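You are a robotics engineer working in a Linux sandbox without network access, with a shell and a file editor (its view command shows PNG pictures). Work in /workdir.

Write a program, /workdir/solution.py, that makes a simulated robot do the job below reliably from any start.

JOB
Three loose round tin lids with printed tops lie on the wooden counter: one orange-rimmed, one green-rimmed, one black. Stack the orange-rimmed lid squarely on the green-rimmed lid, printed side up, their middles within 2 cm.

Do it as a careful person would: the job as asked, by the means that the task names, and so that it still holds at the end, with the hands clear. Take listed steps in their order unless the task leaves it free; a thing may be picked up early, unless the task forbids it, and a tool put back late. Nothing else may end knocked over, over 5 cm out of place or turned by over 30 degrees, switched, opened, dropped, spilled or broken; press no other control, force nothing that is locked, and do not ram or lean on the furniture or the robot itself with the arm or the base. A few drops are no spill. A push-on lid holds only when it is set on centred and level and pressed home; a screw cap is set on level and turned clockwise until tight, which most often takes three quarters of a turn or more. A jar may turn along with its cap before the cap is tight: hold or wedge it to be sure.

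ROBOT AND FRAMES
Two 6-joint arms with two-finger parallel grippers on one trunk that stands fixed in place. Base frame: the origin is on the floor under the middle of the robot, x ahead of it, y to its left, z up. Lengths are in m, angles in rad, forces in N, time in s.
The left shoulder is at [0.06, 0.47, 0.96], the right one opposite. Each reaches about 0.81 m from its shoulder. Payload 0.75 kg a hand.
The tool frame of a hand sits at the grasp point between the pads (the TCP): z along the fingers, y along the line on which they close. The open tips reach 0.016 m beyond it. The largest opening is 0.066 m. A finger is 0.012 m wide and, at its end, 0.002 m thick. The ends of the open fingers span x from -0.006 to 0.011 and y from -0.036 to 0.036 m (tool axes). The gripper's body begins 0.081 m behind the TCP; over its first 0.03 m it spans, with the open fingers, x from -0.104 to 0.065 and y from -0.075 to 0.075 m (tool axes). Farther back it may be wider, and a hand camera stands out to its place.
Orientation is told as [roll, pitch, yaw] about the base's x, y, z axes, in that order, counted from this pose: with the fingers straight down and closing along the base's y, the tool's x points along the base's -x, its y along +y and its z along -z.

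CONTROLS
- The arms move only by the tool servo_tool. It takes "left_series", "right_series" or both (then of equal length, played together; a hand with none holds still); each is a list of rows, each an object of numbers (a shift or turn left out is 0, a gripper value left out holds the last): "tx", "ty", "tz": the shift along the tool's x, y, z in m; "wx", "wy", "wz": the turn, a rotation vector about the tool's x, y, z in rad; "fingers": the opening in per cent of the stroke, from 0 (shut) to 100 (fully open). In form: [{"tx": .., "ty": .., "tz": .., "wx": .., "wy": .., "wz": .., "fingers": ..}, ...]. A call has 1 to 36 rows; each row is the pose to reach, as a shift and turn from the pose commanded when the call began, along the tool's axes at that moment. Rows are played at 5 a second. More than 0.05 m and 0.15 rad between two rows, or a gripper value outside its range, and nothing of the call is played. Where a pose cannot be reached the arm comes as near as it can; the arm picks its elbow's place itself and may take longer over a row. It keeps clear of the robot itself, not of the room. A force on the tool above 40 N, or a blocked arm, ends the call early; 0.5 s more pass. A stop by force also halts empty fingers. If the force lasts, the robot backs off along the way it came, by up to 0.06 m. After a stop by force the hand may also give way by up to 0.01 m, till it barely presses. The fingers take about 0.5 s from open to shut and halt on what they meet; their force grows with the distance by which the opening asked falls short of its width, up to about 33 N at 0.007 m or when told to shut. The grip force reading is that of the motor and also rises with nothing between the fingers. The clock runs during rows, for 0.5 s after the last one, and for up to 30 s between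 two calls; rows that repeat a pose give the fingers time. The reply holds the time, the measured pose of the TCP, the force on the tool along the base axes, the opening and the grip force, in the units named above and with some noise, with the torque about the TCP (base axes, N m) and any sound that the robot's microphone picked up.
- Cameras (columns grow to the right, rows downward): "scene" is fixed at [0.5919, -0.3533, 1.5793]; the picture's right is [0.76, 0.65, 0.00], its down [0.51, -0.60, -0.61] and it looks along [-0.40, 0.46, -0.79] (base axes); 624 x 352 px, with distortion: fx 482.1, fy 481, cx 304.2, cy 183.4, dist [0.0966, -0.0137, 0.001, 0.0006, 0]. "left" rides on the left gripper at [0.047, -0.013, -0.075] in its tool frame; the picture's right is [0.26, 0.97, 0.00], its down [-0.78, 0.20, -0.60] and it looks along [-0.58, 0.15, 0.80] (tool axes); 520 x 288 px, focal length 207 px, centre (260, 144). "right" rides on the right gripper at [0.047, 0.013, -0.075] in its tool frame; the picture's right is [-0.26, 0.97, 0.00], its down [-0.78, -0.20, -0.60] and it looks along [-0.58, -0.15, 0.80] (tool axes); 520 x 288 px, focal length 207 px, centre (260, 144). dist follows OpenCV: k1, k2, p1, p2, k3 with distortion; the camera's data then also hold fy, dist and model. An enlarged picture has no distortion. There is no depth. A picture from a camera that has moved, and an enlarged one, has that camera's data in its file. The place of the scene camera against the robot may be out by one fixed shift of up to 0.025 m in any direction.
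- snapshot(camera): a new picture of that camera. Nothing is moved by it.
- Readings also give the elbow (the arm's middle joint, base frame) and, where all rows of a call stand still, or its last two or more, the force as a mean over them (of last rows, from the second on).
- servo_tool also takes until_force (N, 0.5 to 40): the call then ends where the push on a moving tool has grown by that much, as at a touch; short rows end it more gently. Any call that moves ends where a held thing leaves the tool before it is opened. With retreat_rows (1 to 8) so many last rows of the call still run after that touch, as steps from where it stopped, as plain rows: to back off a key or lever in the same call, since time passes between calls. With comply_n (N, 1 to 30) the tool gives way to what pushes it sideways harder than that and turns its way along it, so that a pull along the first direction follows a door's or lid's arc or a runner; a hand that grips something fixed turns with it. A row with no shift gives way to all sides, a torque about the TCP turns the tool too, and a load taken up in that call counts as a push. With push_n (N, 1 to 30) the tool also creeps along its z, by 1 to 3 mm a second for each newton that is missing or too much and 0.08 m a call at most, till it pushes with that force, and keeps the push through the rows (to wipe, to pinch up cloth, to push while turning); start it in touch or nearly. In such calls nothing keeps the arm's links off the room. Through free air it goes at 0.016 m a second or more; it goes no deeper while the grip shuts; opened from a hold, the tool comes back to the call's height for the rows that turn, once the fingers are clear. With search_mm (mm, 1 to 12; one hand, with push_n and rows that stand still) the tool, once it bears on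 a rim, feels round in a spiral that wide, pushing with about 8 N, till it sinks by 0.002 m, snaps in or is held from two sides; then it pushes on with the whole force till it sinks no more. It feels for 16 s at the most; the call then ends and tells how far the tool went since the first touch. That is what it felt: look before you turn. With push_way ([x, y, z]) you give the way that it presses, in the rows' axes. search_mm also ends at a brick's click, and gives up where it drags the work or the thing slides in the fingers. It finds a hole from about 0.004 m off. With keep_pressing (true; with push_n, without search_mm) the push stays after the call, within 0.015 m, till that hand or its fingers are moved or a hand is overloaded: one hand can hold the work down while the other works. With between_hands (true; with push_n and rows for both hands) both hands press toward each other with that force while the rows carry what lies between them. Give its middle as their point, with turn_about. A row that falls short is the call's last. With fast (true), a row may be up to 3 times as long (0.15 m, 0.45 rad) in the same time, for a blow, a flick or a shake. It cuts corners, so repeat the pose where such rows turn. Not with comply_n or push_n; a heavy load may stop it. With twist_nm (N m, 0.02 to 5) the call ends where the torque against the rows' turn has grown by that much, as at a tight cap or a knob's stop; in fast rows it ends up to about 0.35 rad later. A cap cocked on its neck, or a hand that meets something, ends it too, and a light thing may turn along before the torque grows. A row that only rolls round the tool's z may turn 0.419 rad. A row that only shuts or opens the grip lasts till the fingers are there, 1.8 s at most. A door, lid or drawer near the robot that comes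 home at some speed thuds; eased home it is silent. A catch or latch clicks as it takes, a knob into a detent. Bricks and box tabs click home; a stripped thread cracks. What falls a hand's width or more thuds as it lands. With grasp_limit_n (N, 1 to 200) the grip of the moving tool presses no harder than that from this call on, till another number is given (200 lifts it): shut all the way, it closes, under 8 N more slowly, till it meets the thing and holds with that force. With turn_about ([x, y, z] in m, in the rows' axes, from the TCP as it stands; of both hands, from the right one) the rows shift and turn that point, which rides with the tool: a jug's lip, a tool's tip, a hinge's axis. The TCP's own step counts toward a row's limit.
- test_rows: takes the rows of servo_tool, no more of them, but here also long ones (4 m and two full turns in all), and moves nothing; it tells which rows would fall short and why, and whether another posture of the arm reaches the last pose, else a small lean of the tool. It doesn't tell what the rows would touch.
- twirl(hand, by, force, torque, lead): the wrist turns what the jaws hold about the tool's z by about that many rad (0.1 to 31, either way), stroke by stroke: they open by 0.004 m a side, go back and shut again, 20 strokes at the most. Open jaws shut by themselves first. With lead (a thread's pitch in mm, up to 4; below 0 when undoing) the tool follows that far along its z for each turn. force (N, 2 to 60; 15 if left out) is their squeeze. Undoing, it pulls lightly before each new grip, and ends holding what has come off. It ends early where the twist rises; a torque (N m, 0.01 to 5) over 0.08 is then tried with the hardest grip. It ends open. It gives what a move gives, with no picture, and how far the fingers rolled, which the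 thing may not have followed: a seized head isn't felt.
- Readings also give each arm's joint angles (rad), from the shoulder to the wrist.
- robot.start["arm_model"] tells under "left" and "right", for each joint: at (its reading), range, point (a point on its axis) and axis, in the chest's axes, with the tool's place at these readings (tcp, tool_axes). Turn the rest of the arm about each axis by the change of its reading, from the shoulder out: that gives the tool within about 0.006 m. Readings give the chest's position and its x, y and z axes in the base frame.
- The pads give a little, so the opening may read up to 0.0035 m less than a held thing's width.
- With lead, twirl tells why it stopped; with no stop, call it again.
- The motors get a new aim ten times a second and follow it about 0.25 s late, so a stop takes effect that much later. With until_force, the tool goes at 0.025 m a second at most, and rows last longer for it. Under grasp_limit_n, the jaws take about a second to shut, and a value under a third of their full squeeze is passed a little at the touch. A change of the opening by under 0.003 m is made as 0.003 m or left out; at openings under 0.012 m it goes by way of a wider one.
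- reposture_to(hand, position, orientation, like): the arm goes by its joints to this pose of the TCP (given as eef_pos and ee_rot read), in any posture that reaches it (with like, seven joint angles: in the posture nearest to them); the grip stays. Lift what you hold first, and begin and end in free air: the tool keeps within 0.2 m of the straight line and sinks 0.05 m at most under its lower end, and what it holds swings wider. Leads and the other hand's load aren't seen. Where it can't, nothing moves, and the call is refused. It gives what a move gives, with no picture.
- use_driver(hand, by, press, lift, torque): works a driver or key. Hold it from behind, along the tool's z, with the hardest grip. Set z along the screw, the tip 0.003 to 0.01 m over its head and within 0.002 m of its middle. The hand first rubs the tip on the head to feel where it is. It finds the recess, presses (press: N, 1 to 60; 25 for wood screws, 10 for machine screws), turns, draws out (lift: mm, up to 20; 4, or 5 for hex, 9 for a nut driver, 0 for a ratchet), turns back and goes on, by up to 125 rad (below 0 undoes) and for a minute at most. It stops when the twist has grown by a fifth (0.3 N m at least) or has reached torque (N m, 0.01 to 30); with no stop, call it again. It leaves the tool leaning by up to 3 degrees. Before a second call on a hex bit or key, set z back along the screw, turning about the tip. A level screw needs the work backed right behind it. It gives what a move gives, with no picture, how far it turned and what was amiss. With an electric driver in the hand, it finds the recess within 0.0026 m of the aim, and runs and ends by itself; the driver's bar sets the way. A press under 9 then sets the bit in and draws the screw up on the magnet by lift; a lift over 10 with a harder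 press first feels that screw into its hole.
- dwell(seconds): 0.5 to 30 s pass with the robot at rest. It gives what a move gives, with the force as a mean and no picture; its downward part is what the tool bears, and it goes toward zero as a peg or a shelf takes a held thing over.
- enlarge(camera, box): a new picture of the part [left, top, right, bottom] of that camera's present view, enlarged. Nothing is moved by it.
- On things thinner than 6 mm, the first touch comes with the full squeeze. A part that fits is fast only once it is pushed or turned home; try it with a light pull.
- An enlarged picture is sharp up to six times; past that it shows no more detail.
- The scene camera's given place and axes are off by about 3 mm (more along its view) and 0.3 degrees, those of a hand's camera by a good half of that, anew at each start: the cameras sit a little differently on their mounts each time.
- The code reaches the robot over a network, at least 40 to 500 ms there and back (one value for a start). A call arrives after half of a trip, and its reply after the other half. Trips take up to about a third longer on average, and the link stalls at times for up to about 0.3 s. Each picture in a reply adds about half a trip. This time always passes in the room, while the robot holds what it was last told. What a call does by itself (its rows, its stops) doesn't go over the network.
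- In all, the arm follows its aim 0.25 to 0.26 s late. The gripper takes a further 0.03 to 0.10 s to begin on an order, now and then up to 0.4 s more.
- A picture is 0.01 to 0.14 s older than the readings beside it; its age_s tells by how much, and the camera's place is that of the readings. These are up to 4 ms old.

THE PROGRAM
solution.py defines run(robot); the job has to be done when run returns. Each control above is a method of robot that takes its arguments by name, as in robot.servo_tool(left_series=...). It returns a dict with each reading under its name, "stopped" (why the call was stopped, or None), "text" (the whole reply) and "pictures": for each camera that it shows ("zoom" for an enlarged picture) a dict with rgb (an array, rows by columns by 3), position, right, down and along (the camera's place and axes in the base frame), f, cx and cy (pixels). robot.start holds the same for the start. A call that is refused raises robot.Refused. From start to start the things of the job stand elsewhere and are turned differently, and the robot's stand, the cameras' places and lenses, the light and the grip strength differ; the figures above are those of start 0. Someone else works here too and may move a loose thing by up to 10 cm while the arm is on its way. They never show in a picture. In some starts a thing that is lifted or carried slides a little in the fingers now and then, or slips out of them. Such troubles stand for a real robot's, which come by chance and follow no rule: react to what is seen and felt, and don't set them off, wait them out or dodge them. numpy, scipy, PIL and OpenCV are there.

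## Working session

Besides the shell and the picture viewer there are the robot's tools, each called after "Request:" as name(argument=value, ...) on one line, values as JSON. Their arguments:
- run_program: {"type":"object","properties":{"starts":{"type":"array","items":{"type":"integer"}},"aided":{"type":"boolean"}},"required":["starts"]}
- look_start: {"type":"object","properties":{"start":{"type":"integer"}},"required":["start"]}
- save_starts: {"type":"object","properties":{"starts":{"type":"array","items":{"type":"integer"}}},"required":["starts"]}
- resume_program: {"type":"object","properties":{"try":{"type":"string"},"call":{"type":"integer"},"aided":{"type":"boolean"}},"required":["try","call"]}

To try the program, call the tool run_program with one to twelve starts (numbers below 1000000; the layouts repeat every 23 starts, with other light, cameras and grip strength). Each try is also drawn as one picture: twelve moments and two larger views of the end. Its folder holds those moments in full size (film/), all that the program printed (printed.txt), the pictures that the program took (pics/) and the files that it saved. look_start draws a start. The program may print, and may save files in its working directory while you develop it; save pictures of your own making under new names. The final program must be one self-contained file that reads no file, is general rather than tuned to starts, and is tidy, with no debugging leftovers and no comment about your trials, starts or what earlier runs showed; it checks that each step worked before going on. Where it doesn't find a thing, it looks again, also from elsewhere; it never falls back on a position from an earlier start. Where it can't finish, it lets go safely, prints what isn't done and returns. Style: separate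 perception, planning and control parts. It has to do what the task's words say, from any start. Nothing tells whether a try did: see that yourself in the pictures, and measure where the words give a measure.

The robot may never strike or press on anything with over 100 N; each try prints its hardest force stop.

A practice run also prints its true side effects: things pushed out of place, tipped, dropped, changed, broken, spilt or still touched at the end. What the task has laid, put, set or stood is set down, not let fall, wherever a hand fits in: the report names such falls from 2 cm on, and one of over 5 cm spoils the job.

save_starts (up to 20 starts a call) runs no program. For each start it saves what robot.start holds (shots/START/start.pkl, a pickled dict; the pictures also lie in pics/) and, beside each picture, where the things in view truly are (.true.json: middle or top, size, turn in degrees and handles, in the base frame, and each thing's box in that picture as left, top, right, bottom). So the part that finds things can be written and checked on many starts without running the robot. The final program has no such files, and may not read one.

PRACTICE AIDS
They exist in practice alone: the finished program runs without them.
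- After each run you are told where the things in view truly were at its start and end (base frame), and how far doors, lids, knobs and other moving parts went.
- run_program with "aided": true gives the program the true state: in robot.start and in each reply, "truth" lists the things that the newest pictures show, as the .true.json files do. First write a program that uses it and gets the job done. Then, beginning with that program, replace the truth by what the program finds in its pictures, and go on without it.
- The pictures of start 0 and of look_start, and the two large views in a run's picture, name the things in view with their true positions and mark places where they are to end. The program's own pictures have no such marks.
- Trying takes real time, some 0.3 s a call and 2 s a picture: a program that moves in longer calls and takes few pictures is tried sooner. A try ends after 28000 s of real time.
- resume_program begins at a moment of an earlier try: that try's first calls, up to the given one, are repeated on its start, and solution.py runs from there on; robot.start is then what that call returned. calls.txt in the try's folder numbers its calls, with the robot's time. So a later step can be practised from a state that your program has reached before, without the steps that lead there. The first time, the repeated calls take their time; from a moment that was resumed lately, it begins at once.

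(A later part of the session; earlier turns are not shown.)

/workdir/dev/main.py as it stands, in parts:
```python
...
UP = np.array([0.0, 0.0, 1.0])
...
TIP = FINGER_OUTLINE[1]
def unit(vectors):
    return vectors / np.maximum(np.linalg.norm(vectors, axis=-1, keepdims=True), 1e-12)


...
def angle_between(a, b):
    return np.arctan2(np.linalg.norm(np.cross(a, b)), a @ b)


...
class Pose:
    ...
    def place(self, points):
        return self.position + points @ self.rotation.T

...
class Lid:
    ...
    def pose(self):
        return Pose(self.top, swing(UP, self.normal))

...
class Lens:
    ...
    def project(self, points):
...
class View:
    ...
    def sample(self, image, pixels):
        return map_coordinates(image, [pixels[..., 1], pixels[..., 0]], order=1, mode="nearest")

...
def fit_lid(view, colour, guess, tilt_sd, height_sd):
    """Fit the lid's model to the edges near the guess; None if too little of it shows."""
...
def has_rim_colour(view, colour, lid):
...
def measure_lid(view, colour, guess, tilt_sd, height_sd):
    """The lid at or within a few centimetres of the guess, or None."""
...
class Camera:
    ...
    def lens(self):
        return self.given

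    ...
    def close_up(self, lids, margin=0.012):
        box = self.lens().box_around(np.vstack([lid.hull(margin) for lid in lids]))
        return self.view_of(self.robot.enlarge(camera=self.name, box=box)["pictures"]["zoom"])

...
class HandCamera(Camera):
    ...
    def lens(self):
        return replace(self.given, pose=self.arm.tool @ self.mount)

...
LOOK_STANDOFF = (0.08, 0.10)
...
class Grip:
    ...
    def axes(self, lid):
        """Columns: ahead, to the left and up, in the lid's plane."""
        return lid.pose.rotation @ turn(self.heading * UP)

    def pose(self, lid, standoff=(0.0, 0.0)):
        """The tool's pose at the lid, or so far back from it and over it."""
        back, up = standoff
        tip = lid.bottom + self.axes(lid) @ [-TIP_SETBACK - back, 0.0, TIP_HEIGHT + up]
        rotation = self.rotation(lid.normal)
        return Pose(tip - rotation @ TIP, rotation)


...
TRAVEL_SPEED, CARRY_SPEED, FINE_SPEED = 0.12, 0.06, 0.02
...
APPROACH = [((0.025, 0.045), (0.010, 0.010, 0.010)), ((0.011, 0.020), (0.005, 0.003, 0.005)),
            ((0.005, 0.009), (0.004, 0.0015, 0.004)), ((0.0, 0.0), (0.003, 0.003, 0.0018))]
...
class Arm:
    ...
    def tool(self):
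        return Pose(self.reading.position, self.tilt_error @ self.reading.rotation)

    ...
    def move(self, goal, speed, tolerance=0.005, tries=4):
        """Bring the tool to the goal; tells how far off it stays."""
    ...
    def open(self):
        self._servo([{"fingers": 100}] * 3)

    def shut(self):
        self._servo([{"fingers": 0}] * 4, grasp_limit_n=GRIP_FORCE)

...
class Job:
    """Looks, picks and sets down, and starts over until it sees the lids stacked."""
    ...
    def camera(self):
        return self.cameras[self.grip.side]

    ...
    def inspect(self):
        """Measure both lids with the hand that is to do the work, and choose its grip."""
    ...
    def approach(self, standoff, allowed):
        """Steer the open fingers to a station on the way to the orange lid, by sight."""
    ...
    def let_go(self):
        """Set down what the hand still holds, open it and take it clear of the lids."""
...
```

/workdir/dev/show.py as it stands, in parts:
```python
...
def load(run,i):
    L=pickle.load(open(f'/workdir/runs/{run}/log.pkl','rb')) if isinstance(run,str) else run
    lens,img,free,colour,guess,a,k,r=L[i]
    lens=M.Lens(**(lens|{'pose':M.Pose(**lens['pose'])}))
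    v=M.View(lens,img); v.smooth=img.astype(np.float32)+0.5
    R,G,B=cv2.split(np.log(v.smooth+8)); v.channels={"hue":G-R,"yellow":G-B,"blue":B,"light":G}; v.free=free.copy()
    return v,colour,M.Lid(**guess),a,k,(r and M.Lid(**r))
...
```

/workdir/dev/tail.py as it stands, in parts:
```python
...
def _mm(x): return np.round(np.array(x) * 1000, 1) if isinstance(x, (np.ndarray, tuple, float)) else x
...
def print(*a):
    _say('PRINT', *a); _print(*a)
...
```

```bash
cd /workdir && ls runs/006_start2 runs/006_start2/pics | head -60 && cat runs/006_start5/trace.txt | cut -c1-200 | tail -40
```

```text
runs/006_start2:
calls.txt
film
film.png
joints.pkl
log.pkl
pics
printed.txt
solution.py
trace.txt

runs/006_start2/pics:
000_left.json
000_left.png
000_right.json
000_right.png
000_scene.json
000_scene.png
001_scene.json
001_scene.png
002_zoom.json
002_zoom.png
003_scene.json
003_scene.png
004_zoom.json
004_zoom.png
005_zoom.json
005_zoom.png
006_zoom.json
006_zoom.png
010_zoom.json
010_zoom.png
011_scene.json
011_scene.png
012_zoom.json
012_zoom.png
013_zoom.json
013_zoom.png
014_zoom.json
014_zoom.png
017_zoom.json
017_zoom.png
018_left.json
018_left.png
019_zoom.json
019_zoom.png
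020_zoom.json
020_zoom.png
021_zoom.json
021_zoom.png
024_left.json
024_left.png
025_zoom.json
025_zoom.png
026_zoom.json
026_zoom.png
027_zoom.json
027_zoom.png
028_left.json
028_left.png
   glide l by [  2.8  -4.5 -11.1] miss [ 0.4  1.1 -0.5] deg [-0.2  0.1  0.4] F [-15.9, 17.2, -0.3]
   measure 6 orange top [530.1  19.6 908.4] d [ 0.3 -0.  -0.2] tilt [-0.2  0.1] sup 0.97
  NOTE approach [5. 9.] [ 0.7 -0.8  0.3]
   glide l by [ 3.5 -4.5 -8.7] miss [ 0.  -0.8  0.2] deg [0.1 0.1 0.1] F [-18.1, 15.9, -1.6]
   measure 7 orange top [530.1  19.8 908.4] d [0.1 0.1 0. ] tilt [-0. -0.] sup 0.97
  NOTE approach [0. 0.] [-0.5  0.7 -0.2]
   width l 0.0582 17.7 t 32.7
   glide l by [ 0.   0.  30.5] miss [ -2.5  -0.2 -14.4] deg [ 0.9  1.2 -0.2] F [3.3, -4.7, -7.2]
   glide l by [ 2.5  0.2 14.4] miss [ 0.6 -0.6 -0.1] deg [-0.1 -0.1  0.1] F [1.1, -1.1, -8.9]
   measure 8 orange top [530.8  18.8 939.2] d [-0.5 -0.2  0. ] tilt [-0.5  0.1] sup 0.90
   measure 9 green None
   glide l by [-72.3 -78.5  -0.3] miss [ 0.1  1.4 11.4] deg [-0.6 -0.4 -0.1] F [-16.7, 24.7, -5.6]
   measure 10 orange top [458.4 -58.5 950.3] d [-0.   0.1  0. ] tilt [-0.3  0.5] sup 0.94
   measure 11 green top [460.1 -59.8 908.4] d [ 1.9 -0.   0.5] tilt [ 0.  -0.2] sup 0.95
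  NOTE set 22.0 [-1.7  1.2 11. ] [10.   0.2 17.5] [-543.7   -2.2 -839.3]
   glide l by [  1.8  -1.4 -11. ] miss [ 1.7 -1.1  0.9] deg [-0.4 -0.6  0.2] F [-18.1, 24.9, -5.8]
   measure 12 orange top [462.  -61.  940.2] d [ 0. -0. -0.] tilt [-0.6  0.4] sup 0.96
   measure 13 green top [460.4 -59.8 908.2] d [ 0.3  0.  -0.2] tilt [-0.1 -0.3] sup 0.97
  NOTE set 22.0 [ 1.7 -1.3  1. ] [ 9.9  0.2 17.5] [-543.6   -2.1 -839.4]
   glide l by [ -1.5   1.2 -15. ] miss [-1.2  0.4 -0. ] deg [ 0.1  0.  -0.1] F [3.4, -5.3, 7.6]
   measure 14 orange top [459.  -59.1 925.3] d [-0.1  0.2  0.1] tilt [ 0.2 -0.2] sup 0.95
   measure 15 green None
   measure 16 green top [460.4 -59.9 908.3] d [-0.  -0.2  0.1] tilt [-0.1 -0.3] sup 1.00
  NOTE set 8.0 [-1.4  0.8  0. ] [10.1  0.2 17.3] [-546.4   -0.4 -837.5]
   width l 0.0541 17.5 t 46.1
   glide l by [ 1.3 -0.7 -9.6] miss [ 0.5 -1.5  0.5] deg [-0.1 -0.2  0. ] F [-3.8, 4.7, 1.8]
  NOTE down [ 0.5 -1.5 -1. ]
   width l 0.066 0.1 t 47.9
   glide l by [-4.8  6.4 20. ] miss [ -1.4   1.  -14.7] deg [0.8 0.9 0.1] F [15.2, -19.3, -0.9]
   glide l by [ 1.4 -1.  14.7] miss [-0.5  0.6 -2.1] deg [0.3 0.4 0. ] F [-0.9, 0.2, -8.1]
   glide l by [-36.2  47.9  75. ] miss [ 0.9 -1.3  5.9] deg [-0.3 -0.6  0. ] F [15.0, -18.2, 3.4]
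  PLAN ('right', 0, 30, np.float64(0.812)) clutter 0
   glide l by [-139.   405.7  114.4] miss [-8.2 -2.6  7.6] deg [-1.1 -2.1 -0.9] F [1.9, -2.1, -4.9]
   glide r by [ 124.5  280.9 -111.5] miss [-2.4  3.6  2. ] deg [ 0.1 -0.2  0.1] F [-7.6, -8.8, -2.3]
   mount [ 1.3 -1.1 -0.7]
   measure 17 orange top [456.3 -58.  916.8] d [-4.6  3.5  0.6] tilt [-0.4  0.7] sup 0.91
   measure 18 green top [457.5 -58.8 909. ] d [-2.9  1.1  0.7] tilt [-0.1 -0.3] sup 0.98
  NOTE inspect [-2.   2.3 -0.8]
  PLAN ('right', 0, 30, np.float64(0.813)) clutter 5
PRINT Done: the orange lid lies squarely on the green one.
```

```bash
cd /workdir && sed -n 560,600p dev/main.py; cat runs/006_start5/calls.txt | cut -c1-250 | tail -22; ls runs/006_start5/film; cat runs/006_start5/printed.txt
```

```text
def plan_grip(chains, source, target, clutter, failed):
    """The best grip that takes the source lid and sets it on the target; None if out of reach."""
    options = []
    for side, chain in chains.items():
        for swivel in np.radians([0, 15, -15, 30, -30, 45, -45, 60, -60]):
            for lean in LEANS:
                grip = Grip(side, chain.heading_to(source.top) + swivel, lean)
                setting = replace(grip, heading=chain.heading_to(target.top))
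                stretch = max(chain.stretch(grip.pose(source)),
                              chain.stretch(setting.pose(lid_on(target, CARRY_GAP))))
                if stretch > MAX_STRETCH:
                    continue
                repeats = sum(old.side == side and abs(old.heading - grip.heading) < 0.2 for old in failed)
                cost = (lean + 0.5 * abs(swivel) + 0.3 * stretch + 8 * max(stretch - 0.955, 0)
                        + 0.1 * points_under_fingers(grip, source, clutter) + 0.3 * repeats)
                options.append((cost, grip))
    return min(options, key=lambda option: option[0])[1] if options else None


def setting_pose(chain, grip, held, target, gap):
    """The tool's pose that has the held lid (tool axes) over the target, as level as the arm can."""
    upright = replace(grip, heading=chain.heading_to(target.top)).rotation()
    levelling = rotvec_of(swing(upright @ held.normal, UP))
    for share in (1.0, 0.75, 0.5, 0.25, 0.0):
        rotation = turn(share * levelling) @ upright
        droop = LID_RADIUS * np.sin(angle_between(rotation @ held.normal, UP))
        pose = Pose(target.top + (gap + droop) * UP - rotation @ held.bottom, rotation)
        if chain.stretch(pose) < MAX_STRETCH + 0.005 and angle_between(rotation[:, 2], -UP) < LEANS[-1] + 0.05:
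            return pose
    return None


def lookout_poses(chain):
    """High poses from which a hand's camera sweeps the space ahead of its shoulder."""
    inward = -np.sign(chain.shoulder[1])
    for heading in inward * np.radians([45, 15, -15]):
        position = chain.shoulder + 0.42 * level_direction(heading) + 0.16 * UP
        yield Pose(position, Grip(None, heading, np.radians(10)).rotation())


21 32.7 s servo_tool
22 34.5 s servo_tool
23 35.7 s servo_tool
24 35.8 s enlarge
25 39.6 s servo_tool
26 39.7 s enlarge
27 41.2 s servo_tool
28 41.4 s enlarge
29 43.5 s servo_tool
30 43.6 s enlarge
31 43.9 s enlarge
32 46.1 s servo_tool
33 47.9 s servo_tool
34 50.6 s servo_tool
35 52.6 s servo_tool
36 56.0 s servo_tool
37 62.5 s servo_tool
38 67.6 s servo_tool
39 67.7 s snapshot
40 67.9 s enlarge
41 68.1 s snapshot
42 68.2 s enlarge
00_0s.png
01_0s.png
02_2s.png
03_17s.png
04_24s.png
05_29s.png
06_34s.png
07_40s.png
08_46s.png
09_63s.png
10_68s.png
11_68s.png
Done: the orange lid lies squarely on the green one.
```

View /workdir/runs/006_start5/film.png

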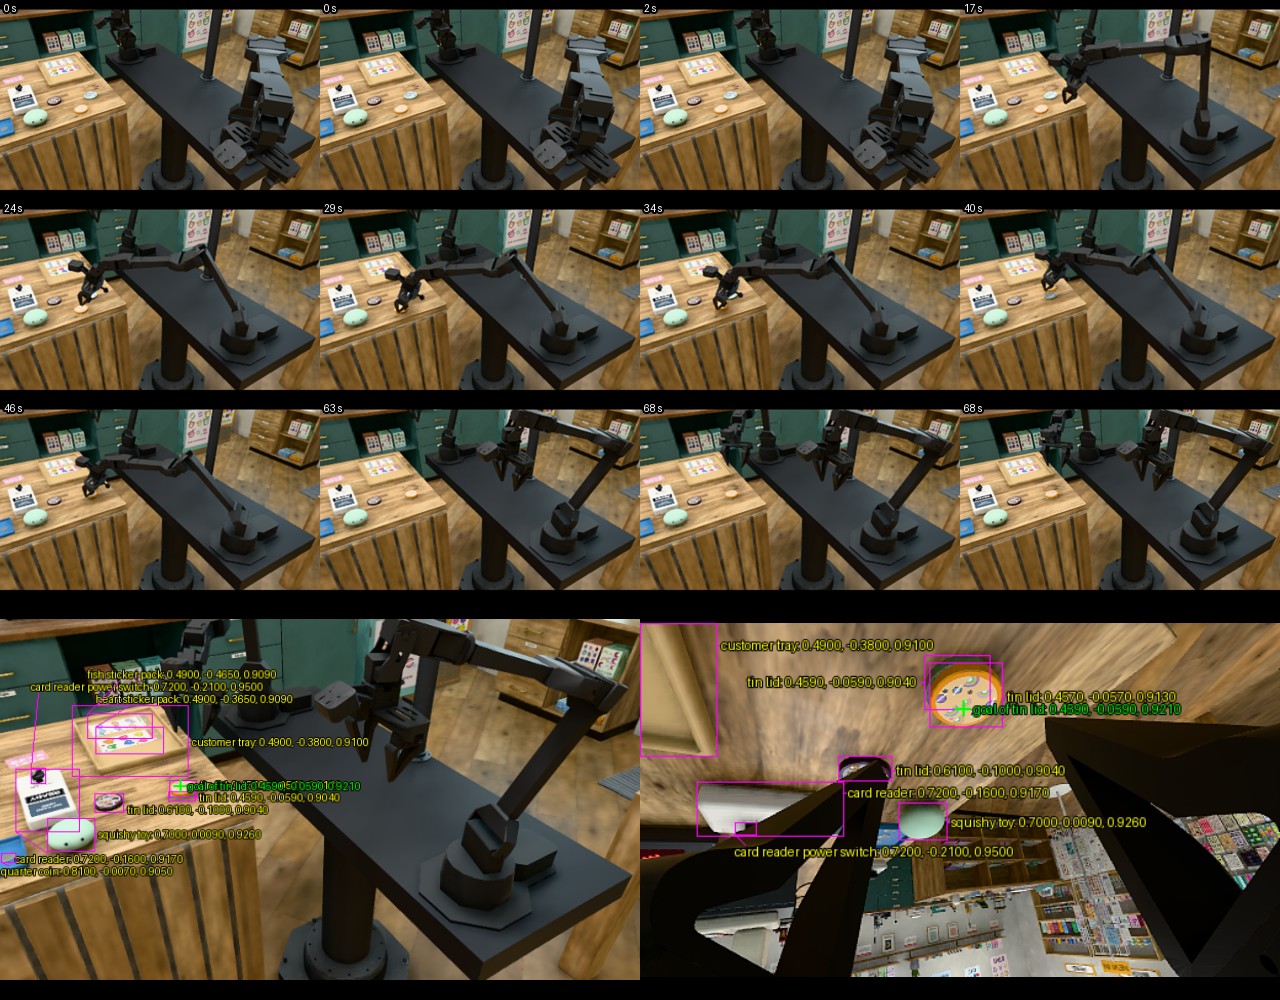

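View /workdir/runs/006_start2/pics/011_scene.png

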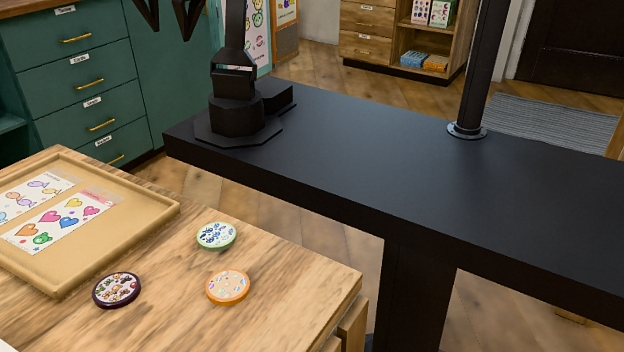

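```bash
cd /workdir && cat dev/show.py && python3 dev/show.py 006_start2 1 2 3 5 6 7 9 10 24 25 26 27
```

```text
import sys; sys.path.insert(0,'/workdir/dev')
import pickle, numpy as np, cv2
import main as M
def load(run,i):
    L=pickle.load(open(f'/workdir/runs/{run}/log.pkl','rb')) if isinstance(run,str) else run
    lens,img,free,colour,guess,a,k,r=L[i]
    lens=M.Lens(**(lens|{'pose':M.Pose(**lens['pose'])}))
    v=M.View(lens,img); v.smooth=img.astype(np.float32)+0.5
    R,G,B=cv2.split(np.log(v.smooth+8)); v.channels={"hue":G-R,"yellow":G-B,"blue":B,"light":G}; v.free=free.copy()
    return v,colour,M.Lid(**guess),a,k,(r and M.Lid(**r))
def draw(run,i,z=1.5):
    v,colour,guess,a,k,r=load(run,i)
    im=v.smooth[:,:,::-1].copy(); im[v.free==0]=im[v.free==0]*0.6+[60,0,0]
    im=cv2.resize(im.astype(np.uint8),(780,432)); z=np.array([780,432])/v.lens.size
    lid=r or guess; pose=lid.pose
    model=M.lid_contours(pose.inverse().place(v.lens.eye)); tang=np.tile(np.cross(M.UP,M.CIRCLE),(2,1))
    px,n=v.contour(pose.place(model),tang@pose.rotation.T); sc=v.lens.pixels_per_metre(lid.top)
    for half,(ch,sg) in zip(np.split(np.arange(192),2),M.EDGES[colour]):
        f,st=v.find_edges(sg*v.channels[ch],px[half],n[half],max(2,0.0005*sc))
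        for p,q,s,vis in zip(px[half],f,st,v.sees(px[half])):
            ok=s>0.008 and np.linalg.norm(p-q)<max(0.8,0.0004*sc)
            if vis: cv2.circle(im,tuple(((p+0.5)*z).astype(int)),2,(0,255,0) if ok else (0,0,255),-1)
    cv2.putText(im,f'{run if isinstance(run,str) else ""} {i} {colour} {r and round(r.support,2)}',(5,420),0,0.6,(0,255,255),2)
    return im
if __name__=='__main__':
    ims=[];run=None
    for a in sys.argv[1:]:
        if '_' in a: run=a
        else: ims.append(draw(run,int(a)))
    if len(ims)%2: ims.append(ims[0]*0)
    cv2.imwrite('/tmp/a.png',np.vstack([np.hstack(ims[k:k+2]) for k in range(0,len(ims),2)]))
```

View /tmp/a.png

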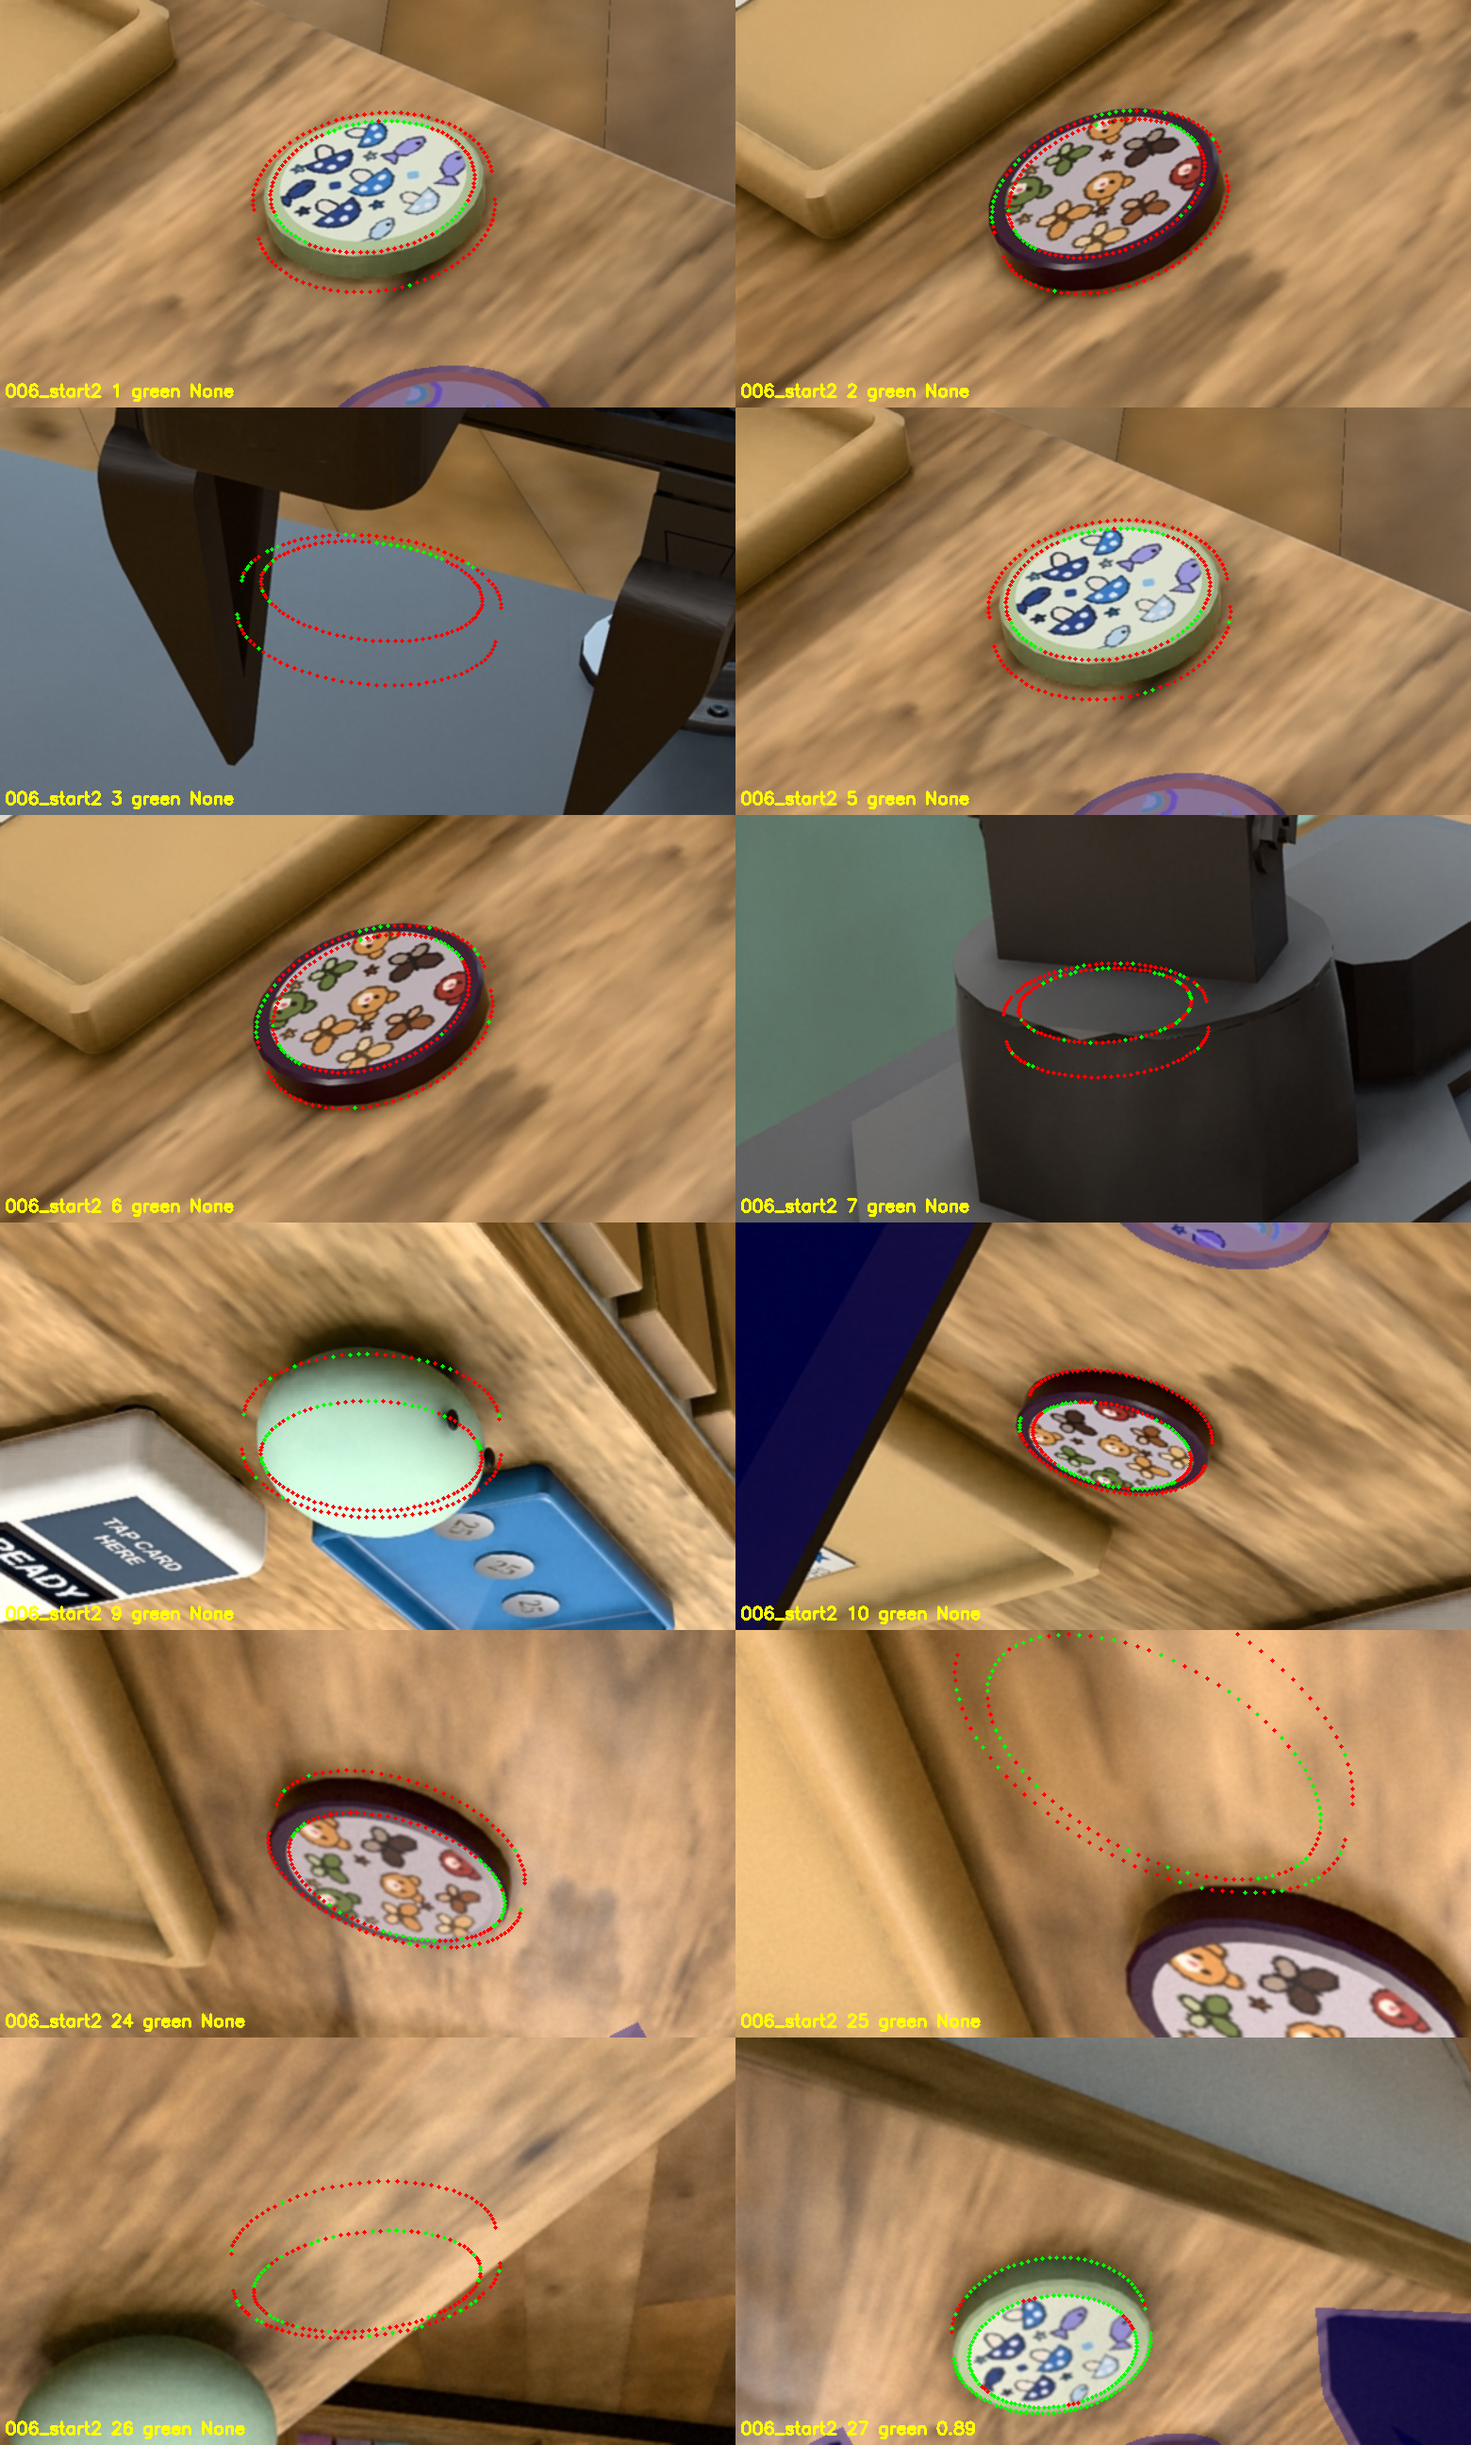

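```bash
cd /workdir && cat > /tmp/d.py <<'E'
import sys; sys.path.insert(0,'/workdir/dev')
from show import *
np.set_printoptions(precision=3,suppress=True)
for i in (1,5):
    v,c,g,a,k,r=load('006_start2',i)
    print(g.top,a,k)
    for z in (0,-0.02,-0.04):
        s=M.unit(g.top-v.lens.eye); gg=M.Lid(g.top+s*z/s[2],M.UP)
        l=M.fit_lid(v,c,gg,0.02,0.02)
        print(z,l, l and M.has_rim_colour(v,c,l))
        if l:
            ring=M.CIRCLE*(M.PRINT_RADIUS+M.LID_RADIUS-M.LID_CHAMFER)/2
            px=v.lens.project(l.pose.place(ring)); print([np.median(v.sample(v.channels[n],px)) for n in('hue','yellow')])
E
python3 /tmp/d.py
```

```text
[ 0.474 -0.16   0.96 ] (0.02,) {'height_sd': 0.02}
0 Lid(top=array([ 0.47 , -0.161,  0.956]), normal=array([-0.003,  0.015,  1.   ]), support=np.float64(0.3958333333333333)) True
[np.float32(0.04693909), np.float32(0.26872808)]
-0.02 Lid(top=array([ 0.44 , -0.195,  0.92 ]), normal=array([-0.004, -0.005,  1.   ]), support=np.float64(0.9427083333333334)) True
[np.float32(0.08759949), np.float32(0.24191326)]
-0.04 Lid(top=array([ 0.44 , -0.195,  0.92 ]), normal=array([-0.003, -0.004,  1.   ]), support=np.float64(0.9427083333333334)) True
[np.float32(0.08760223), np.float32(0.24193785)]
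[ 0.474 -0.16   0.96 ] (0.02,) {'height_sd': 0.02}
0 Lid(top=array([ 0.471, -0.161,  0.956]), normal=array([0.001, 0.012, 1.   ]), support=np.float64(0.390625)) True
[np.float32(0.04522042), np.float32(0.27341473)]
-0.02 Lid(top=array([ 0.44 , -0.195,  0.92 ]), normal=array([-0.003, -0.004,  1.   ]), support=np.float64(0.9427083333333334)) True
[np.float32(0.08784022), np.float32(0.24246183)]
-0.04 Lid(top=array([ 0.44 , -0.195,  0.92 ]), normal=array([-0.003, -0.004,  1.   ]), support=np.float64(0.9427083333333334)) True
[np.float32(0.08782968), np.float32(0.24243316)]
```

View /workdir/runs/006_start5/film/08_46s.png

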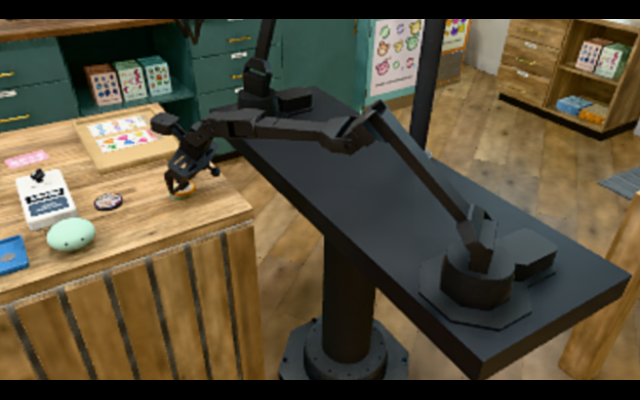

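```bash
cd /workdir && ls runs/006_start5/pics | tail -22; for r in runs/006_*; do echo $r $(grep -E "width . 0.0[0-5]" $r/trace.txt | tr -s ' ' | tr '\n' ';') $(grep "NOTE down" $r/trace.txt); done; python3 dev/show.py 006_start5 7 8 14 16
```

```text
022_zoom.json
022_zoom.png
024_zoom.json
024_zoom.png
029_zoom.json
029_zoom.png
032_zoom.json
032_zoom.png
034_zoom.json
034_zoom.png
036_zoom.json
036_zoom.png
037_zoom.json
037_zoom.png
049_right.json
049_right.png
050_zoom.json
050_zoom.png
051_right.json
051_right.png
052_zoom.json
052_zoom.png
runs/006_start1 width l 0.0579 18.2 t 27.3; NOTE down [ 0.8 -0.7 -0. ]
runs/006_start13 width l 0.0554 17.9 t 31.3; width l 0.0544 19.8 t 40.0; NOTE down [-0.6 -0.9 -0.9]
runs/006_start2 width r 0.0577 19.6 t 94.7; NOTE down [0.8 0.1 1.1]
runs/006_start3 width r 0.058 19.5 t 27.4; NOTE down [-0.2 1.1 0.1]
runs/006_start5 width l 0.0582 17.7 t 32.7; width l 0.0541 17.5 t 46.1; NOTE down [ 0.5 -1.5 -1. ]
runs/006_start6 width l 0.058 16.4 t 32.1; NOTE down [ 0.7 -0.1 0.6]
runs/006_start8 width l 0.0578 18.7 t 32.4; NOTE down [1.6 0.7 0.3]
runs/006_start9 width l 0.054 16.9 t 23.9; NOTE down [ 1.1 0.1 -0.6]
```

View /tmp/a.png

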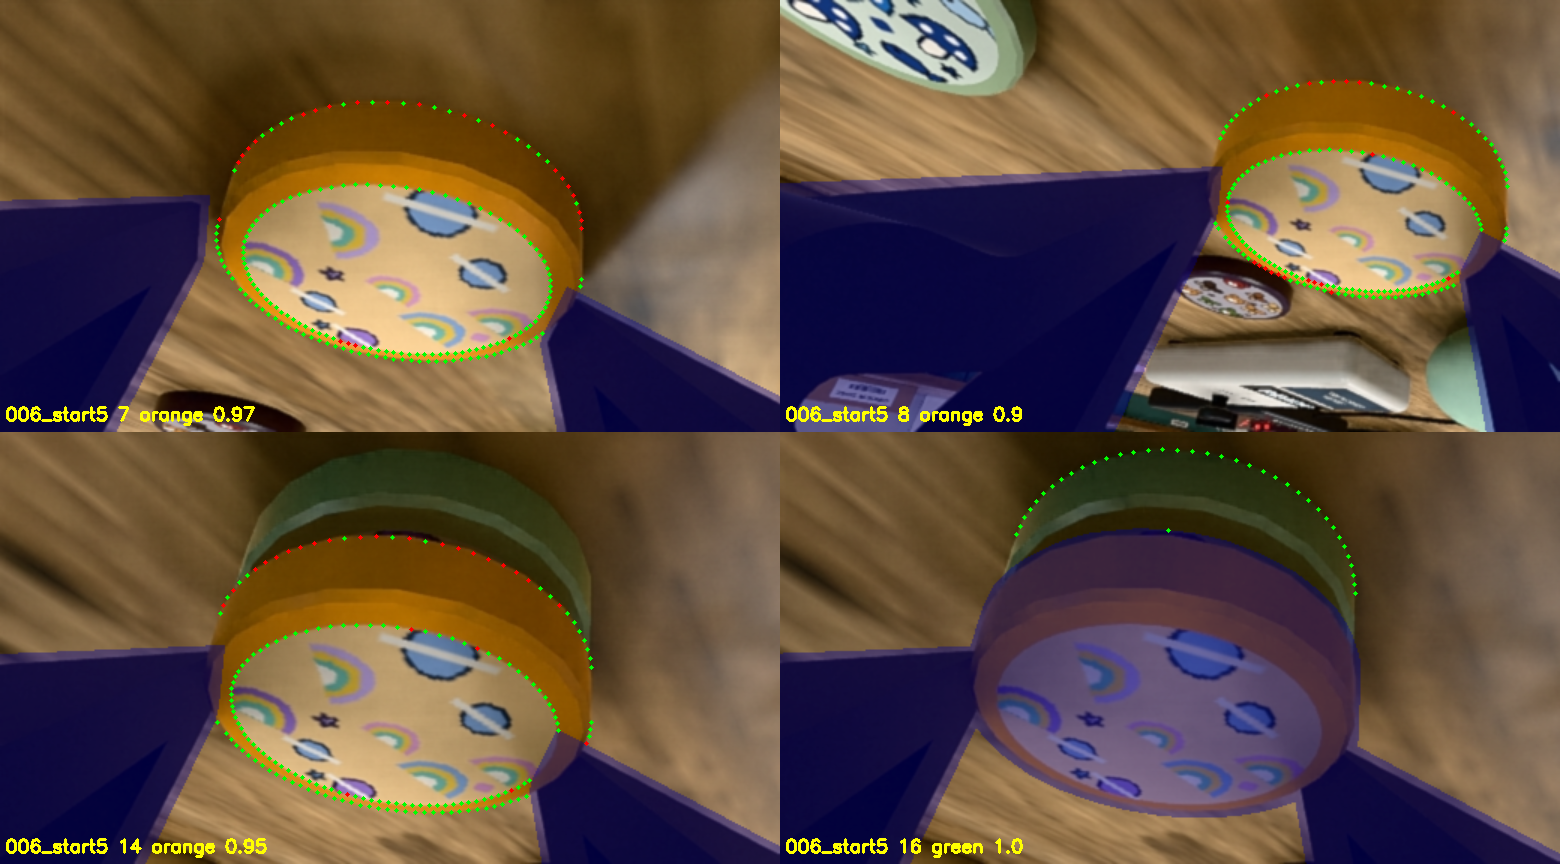

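```bash
cd /workdir && for r in runs/006_*; do echo $r $(grep -E "width . 0.0[0-5]" $r/trace.txt | tr -s ' ' | tr '\n' ';'); grep PLAN $r/trace.txt | sed -n 2p; grep "NOTE approach" $r/trace.txt | tail -1;  grep "NOTE set" $r/trace.txt | sed -n '1p;$p'; done; grep -n "measure" runs/006_start9/trace.txt | cut -c1-150; grep -n "measure" runs/006_start13/trace.txt | cut -c1-150
```

```text
runs/006_start1 width l 0.0579 18.2 t 27.3;
  PLAN ('left', 0, 30, np.float64(0.913)) clutter 33
  NOTE approach [0. 0.] [-1.5  2.4 -0.2]
  NOTE set 22.0 [-0.3  3.1 16.2] [11.1  0.1 17.8] [-495.4   -6.3 -868.7]
  NOTE set 8.0 [ 0.7 -0.8  2. ] [11.2  0.1 17.7] [-498.9   -8.9 -866.6]
runs/006_start13 width l 0.0554 17.9 t 31.3; width l 0.0544 19.8 t 40.0;
  PLAN ('left', 0, 30, np.float64(0.932)) clutter 33
  NOTE approach [0. 0.] [-2.2  0.8 -1.8]
  NOTE set 22.0 [-3.   0.6 13.7] [15.1 -0.5 17. ] [-377.4   17.3 -925.9]
  NOTE set 8.0 [ 0.2 -1.2  0.9] [15.2 -0.5 17. ] [-382.   17. -924.]
runs/006_start2 width r 0.0577 19.6 t 94.7;
  PLAN ('right', 0, 30, np.float64(0.822)) clutter 0
  NOTE approach [0. 0.] [-0.4 -0.3  0.9]
  NOTE set 22.0 [-1.4  0.9  4.5] [ 9.1 -0.  16.7] [-509.2   -2.1 -860.6]
  NOTE set 8.0 [-0.8 -0.2 -0.7] [ 9.2 -0.1 16.7] [-510.3    1.7 -860. ]
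runs/006_start3 width r 0.058 19.5 t 27.4;
  PLAN ('right', 0, 30, np.float64(0.877)) clutter 0
  NOTE approach [0. 0.] [ 0.6  0.  -0.4]
  NOTE set 22.0 [-0.8 -1.4  2.1] [11.  -0.2 18.4] [-499.7    4.4 -866.2]
  NOTE set 8.0 [0.  0.9 0.1] [11.  -0.2 18.5] [-499.9    7.  -866.1]
runs/006_start5 width l 0.0582 17.7 t 32.7; width l 0.0541 17.5 t 46.1;
  PLAN ('left', 0, 33, np.float64(0.915)) clutter 32
  NOTE approach [0. 0.] [-0.5  0.7 -0.2]
  NOTE set 22.0 [-1.7  1.2 11. ] [10.   0.2 17.5] [-543.7   -2.2 -839.3]
  NOTE set 8.0 [-1.4  0.8  0. ] [10.1  0.2 17.3] [-546.4   -0.4 -837.5]
runs/006_start6 width l 0.058 16.4 t 32.1;
  PLAN ('left', 0, 33, np.float64(0.926)) clutter 29
  NOTE approach [0. 0.] [-0.8 -0.1  0.2]
  NOTE set 22.0 [ 6.6 -0.5 20.7] [ 9.8  0.1 17. ] [-537.7    5.3 -843.1]
  NOTE set 8.0 [-1.4 -0.2 -2.3] [ 9.9  0.2 16.7] [-539.2    4.5 -842.2]
runs/006_start8 width l 0.0578 18.7 t 32.4;
  PLAN ('left', 0, 30, np.float64(0.841)) clutter 30
  NOTE approach [0. 0.] [-0.5 -0.3  0.8]
  NOTE set 22.0 [ 1.8  0.9 18.1] [ 9.2  0.2 16.7] [-507.    -3.7 -861.9]
  NOTE set 8.0 [0.9 0.6 1.9] [ 9.4  0.1 16.5] [-508.2   -2.2 -861.2]
runs/006_start9 width l 0.054 16.9 t 23.9;
  PLAN ('left', 0, 30, np.float64(0.481)) clutter 0
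  NOTE approach [0. 0.] [ 0.7 -0.4  0.7]
  NOTE set 22.0 [-0.  -1.  -1.2] [13.2  0.2 14.3] [-499.7   -1.3 -866.2]
  NOTE set 8.0 [ 0.3 -2.6  1.6] [13.3  0.2 14.3] [-501.7    0.2 -865. ]
3:   measure 0 orange top [378.5 289.2 922.8] d [ -7.5  -8.8 -37.2] tilt [-0.1 -2.3] sup 0.90
4:   measure 1 green top [384.3 181.1 914.7] d [ -9.7 -16.9 -45.3] tilt [-0.  -0.2] sup 0.91
8:   measure 2 orange top [369.3 281.8 912.8] d [ -9.2  -7.5 -10. ] tilt [0.7 3.8] sup 0.89
9:   measure 3 green top [379.8 183.8 910.4] d [-4.5  2.7 -4.2] tilt [ 0.  -0.1] sup 0.92
14:   measure 4 orange top [374.4 292.9 912.3] d [3.7 3.1 1.5] tilt [-0.4 -0.3] sup 0.93
17:   measure 5 orange top [374.7 293.5 912.2] d [0.6 0.9 0.1] tilt [-0.  -0.2] sup 0.91
20:   measure 6 orange top [374.9 293.8 912. ] d [ 0.2  0.3 -0.2] tilt [-0.1  0. ] sup 0.94
23:   measure 7 orange top [375.  293.8 912. ] d [0.1 0.  0. ] tilt [-0.1 -0.1] sup 0.96
27:   measure 8 orange top [369.2 295.4 940. ] d [-4.7  3.4  0. ] tilt [1.  0.3] sup 0.95
28:   measure 9 green top [387.2 182.7 909.7] d [ 7.4 -1.1 -0.8] tilt [0.3 0.5] sup 0.84
30:   measure 10 orange top [380.4 185.6 942.3] d [-0.2  0.2  0.3] tilt [-0.7 -0.2] sup 0.90
31:   measure 11 green top [380.5 186.7 912.5] d [0.7 2.9 2. ] tilt [ 0.5 -0.2] sup 0.94
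34:   measure 12 orange top [381.1 184.3 931.6] d [-0.1  0.   0. ] tilt [-0.3 -0. ] sup 0.86
35:   measure 13 green top [380.9 187.  913. ] d [0.3 0.3 0.5] tilt [ 0.7 -0. ] sup 0.98
45:   measure 14 orange top [379.1 184.3 920.6] d [-2.8 -2.8 -0.8] tilt [0.8 0.3] sup 0.87
46:   measure 15 green top [381.1 184.9 911.7] d [ 0.3 -2.  -1.3] tilt [0.9 0.3] sup 0.97
3:   measure 0 orange top [570.8  77.4 927.3] d [-19.2 -20.6 -32.7] tilt [-0.4  0.2] sup 0.97
4:   measure 1 green top [499.6  -3.5 925.6] d [-22.4 -25.5 -34.4] tilt [-0.2 -0.1] sup 0.94
9:   measure 2 orange top [572.1  73.  906.6] d [  1.3  -4.3 -20.7] tilt [-0.2 -1.5] sup 0.91
10:   measure 3 green top [500.1  -9.3 906.1] d [  0.5  -5.8 -19.5] tilt [ 0.  -0.2] sup 0.96
15:   measure 4 orange top [572.8  70.1 907.6] d [ 1.1  0.4 -0.2] tilt [ 0.1 -0.1] sup 0.98
18:   measure 5 orange top [573.4  70.1 907.3] d [ 0.5  0.1 -0.4] tilt [-0.1  0.1] sup 0.97
21:   measure 6 orange top [573.7  69.7 907. ] d [ 0.4 -0.4 -0.2] tilt [-0.   0.1] sup 0.97
24:   measure 7 orange top [573.2  70.5 907.2] d [-0.5  0.7  0.2] tilt [ 0.  -0.2] sup 0.97
30:   measure 8 orange top [571.8  71.8 938.2] d [-3.   0.8  0.4] tilt [-0.9  0.6] sup 0.94
31:   measure 9 green top [501.5 -10.5 905.2] d [ 1.4 -1.2 -1. ] tilt [0.1 0.3] sup 0.94
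34:   measure 10 orange top [500.2  -7.6 951.8] d [-1.2  1.5 -1.2] tilt [-5.5  7.5] sup 0.92
35:   measure 11 green top [504.1  -9.3 907.1] d [ 4. -0.  1.] tilt [-0.2 -0.1] sup 0.95
38:   measure 12 orange top [504.4  -9.4 940.1] d [-0.  0.  0.] tilt [-2.3  2.8] sup 0.97
39:   measure 13 green top [504.2  -9.1 907.4] d [0.1 0.2 0.3] tilt [-0.2 -0.1] sup 1.00
42:   measure 14 orange top [504.1 -10.  925.5] d [ 0.  0. -0.] tilt [-1.1  1.6] sup 0.97
43:   measure 15 green top [504.1  -9.  907.7] d [-0.   0.1  0.2] tilt [-0. -0.] sup 0.82
56:   measure 16 orange top [499.8 -10.3 920.2] d [-3.6 -0.6  4.5] tilt [ 1.9 -2.6] sup 0.93
57:   measure 17 green top [504.1 -14.5 910.5] d [-0.  -5.4  2.8] tilt [-0.1 -0. ] sup 1.00
```

```bash
cd /workdir && cat > dev/exp_grip.py <<'E'

def _exp(robot):
    global TIP_SETBACK, TIP_HEIGHT
    job = Job(robot)
    job.inspect()
    arm, grip = job.arm, job.grip
    arm.move(grip.pose(job.lids["orange"], LOOK_STANDOFF), TRAVEL_SPEED, tolerance=0.015)
    for standoff, allowed in APPROACH[:-1]:
        job.approach(standoff, np.array(allowed))
    out = []
    for h in (0.001, 0.003, 0.005):
        for s in (-0.002, 0.0, 0.002, 0.004, 0.006, 0.008, 0.010, 0.012, 0.014):
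            TIP_SETBACK, TIP_HEIGHT = s, h
            try:
                job.approach((0.0, 0.0), np.array([0.0012, 0.002, 0.0009]))
            except Setback as e:
                pass
            lid = job.lids["orange"]
            before = (arm.tool.place(TIP) - lid.bottom) @ grip.axes(lid)
            arm.shut(); w = arm.opening
            seen = measure_lid(job.camera.close_up([lid]), "orange", lid, tilt_sd=0.1, height_sd=0.02)
            after = (arm.tool.place(TIP) - seen.bottom) @ grip.axes(seen) if seen else None
            out.append(f"before {_mm(before)} width {w*1000:.1f} after {_mm(after)} tilt {seen and np.degrees(angle_between(seen.normal, UP)):.1f}")
            arm.open()
            if seen: job.lids["orange"] = Lid(seen.top, UP)
    open("grip.txt", "w").write("\n".join(out) + "\n")
    job.low = True; job.let_go()
_run = _exp
E
cat dev/main.py dev/tail.py dev/exp_grip.py > solution.py
```

```text
(no output)
```

Request:
run_program(starts=[3,8])

```text
start 3: the program ran to its end; ended at 253 s after 278 calls; force stops 0; side effects: none; picture: runs/007_start3/film.png
truly, at the start (base frame, m): tin lid middle [0.52, -0.06, 0.904], turned 0.0 degrees; tin lid middle [0.45, -0.14, 0.904], turned 0.0 degrees; tin lid middle [0.6, -0.18, 0.904], turned 0.0 degrees; heart sticker pack middle [0.54, -0.365, 0.909], turned 90.0 degrees; customer tray middle [0.54, -0.38, 0.91], turned 0.0 degrees; fish sticker pack middle [0.54, -0.465, 0.909], turned 90.0 degrees
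truly, at the end (base frame, m): tin lid middle [0.529, -0.065, 0.904], turned 21.0 degrees; tin lid middle [0.45, -0.14, 0.904], turned 0.0 degrees; tin lid middle [0.6, -0.18, 0.904], turned 0.0 degrees; heart sticker pack middle [0.54, -0.365, 0.909], turned 90.0 degrees; customer tray middle [0.54, -0.38, 0.91], turned 0.0 degrees; card reader middle [0.77, -0.16, 0.917], turned 0.0 degrees; card reader power switch middle [0.77, -0.21, 0.95], turned to 70.0 degrees (shut 0.0, open 70.0); squishy toy middle [0.75, 0.009, 0.926]
truly, parts that move: card reader power switch turns from 0 (shut) to 70 (open) degrees: 70 at the start, 70 to 70 on the way, 70 at the end; rolls drawer slides from 0 (shut) to 475 (open) mm: 0 at the start, 0 to 0 on the way, 0 at the end

start 8: the program ran to its end; ended at 281 s after 308 calls; force stops 0; side effects: none; picture: runs/007_start8/film.png
truly, at the start (base frame, m): tin lid middle [0.52, 0.099, 0.904], turned 0.0 degrees; tin lid middle [0.45, 0.019, 0.904], turned 0.0 degrees; tin lid middle [0.6, -0.021, 0.904], turned 0.0 degrees; heart sticker pack middle [0.54, -0.315, 0.909], turned 90.0 degrees; customer tray middle [0.54, -0.33, 0.91], turned 0.0 degrees; fish sticker pack middle [0.54, -0.415, 0.909], turned 90.0 degrees
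truly, at the end (base frame, m): tin lid middle [0.517, 0.096, 0.904], turned -17.0 degrees; tin lid middle [0.45, 0.019, 0.904], turned 0.0 degrees; tin lid middle [0.6, -0.021, 0.904], turned 0.0 degrees; squishy toy middle [0.75, 0.059, 0.926]; fish sticker pack middle [0.54, -0.415, 0.909], turned 90.0 degrees; customer tray middle [0.54, -0.33, 0.91], turned 0.0 degrees; heart sticker pack middle [0.54, -0.315, 0.909], turned 90.0 degrees; card reader middle [0.77, -0.11, 0.917], turned 0.0 degrees; card reader power switch middle [0.77, -0.16, 0.95], turned to 70.0 degrees (shut 0.0, open 70.0)
truly, parts that move: card reader power switch turns from 0 (shut) to 70 (open) degrees: 70 at the start, 70 to 70 on the way, 70 at the end; rolls drawer slides from 0 (shut) to 475 (open) mm: 0 at the start, 0 to 0 on the way, 0 at the end
```

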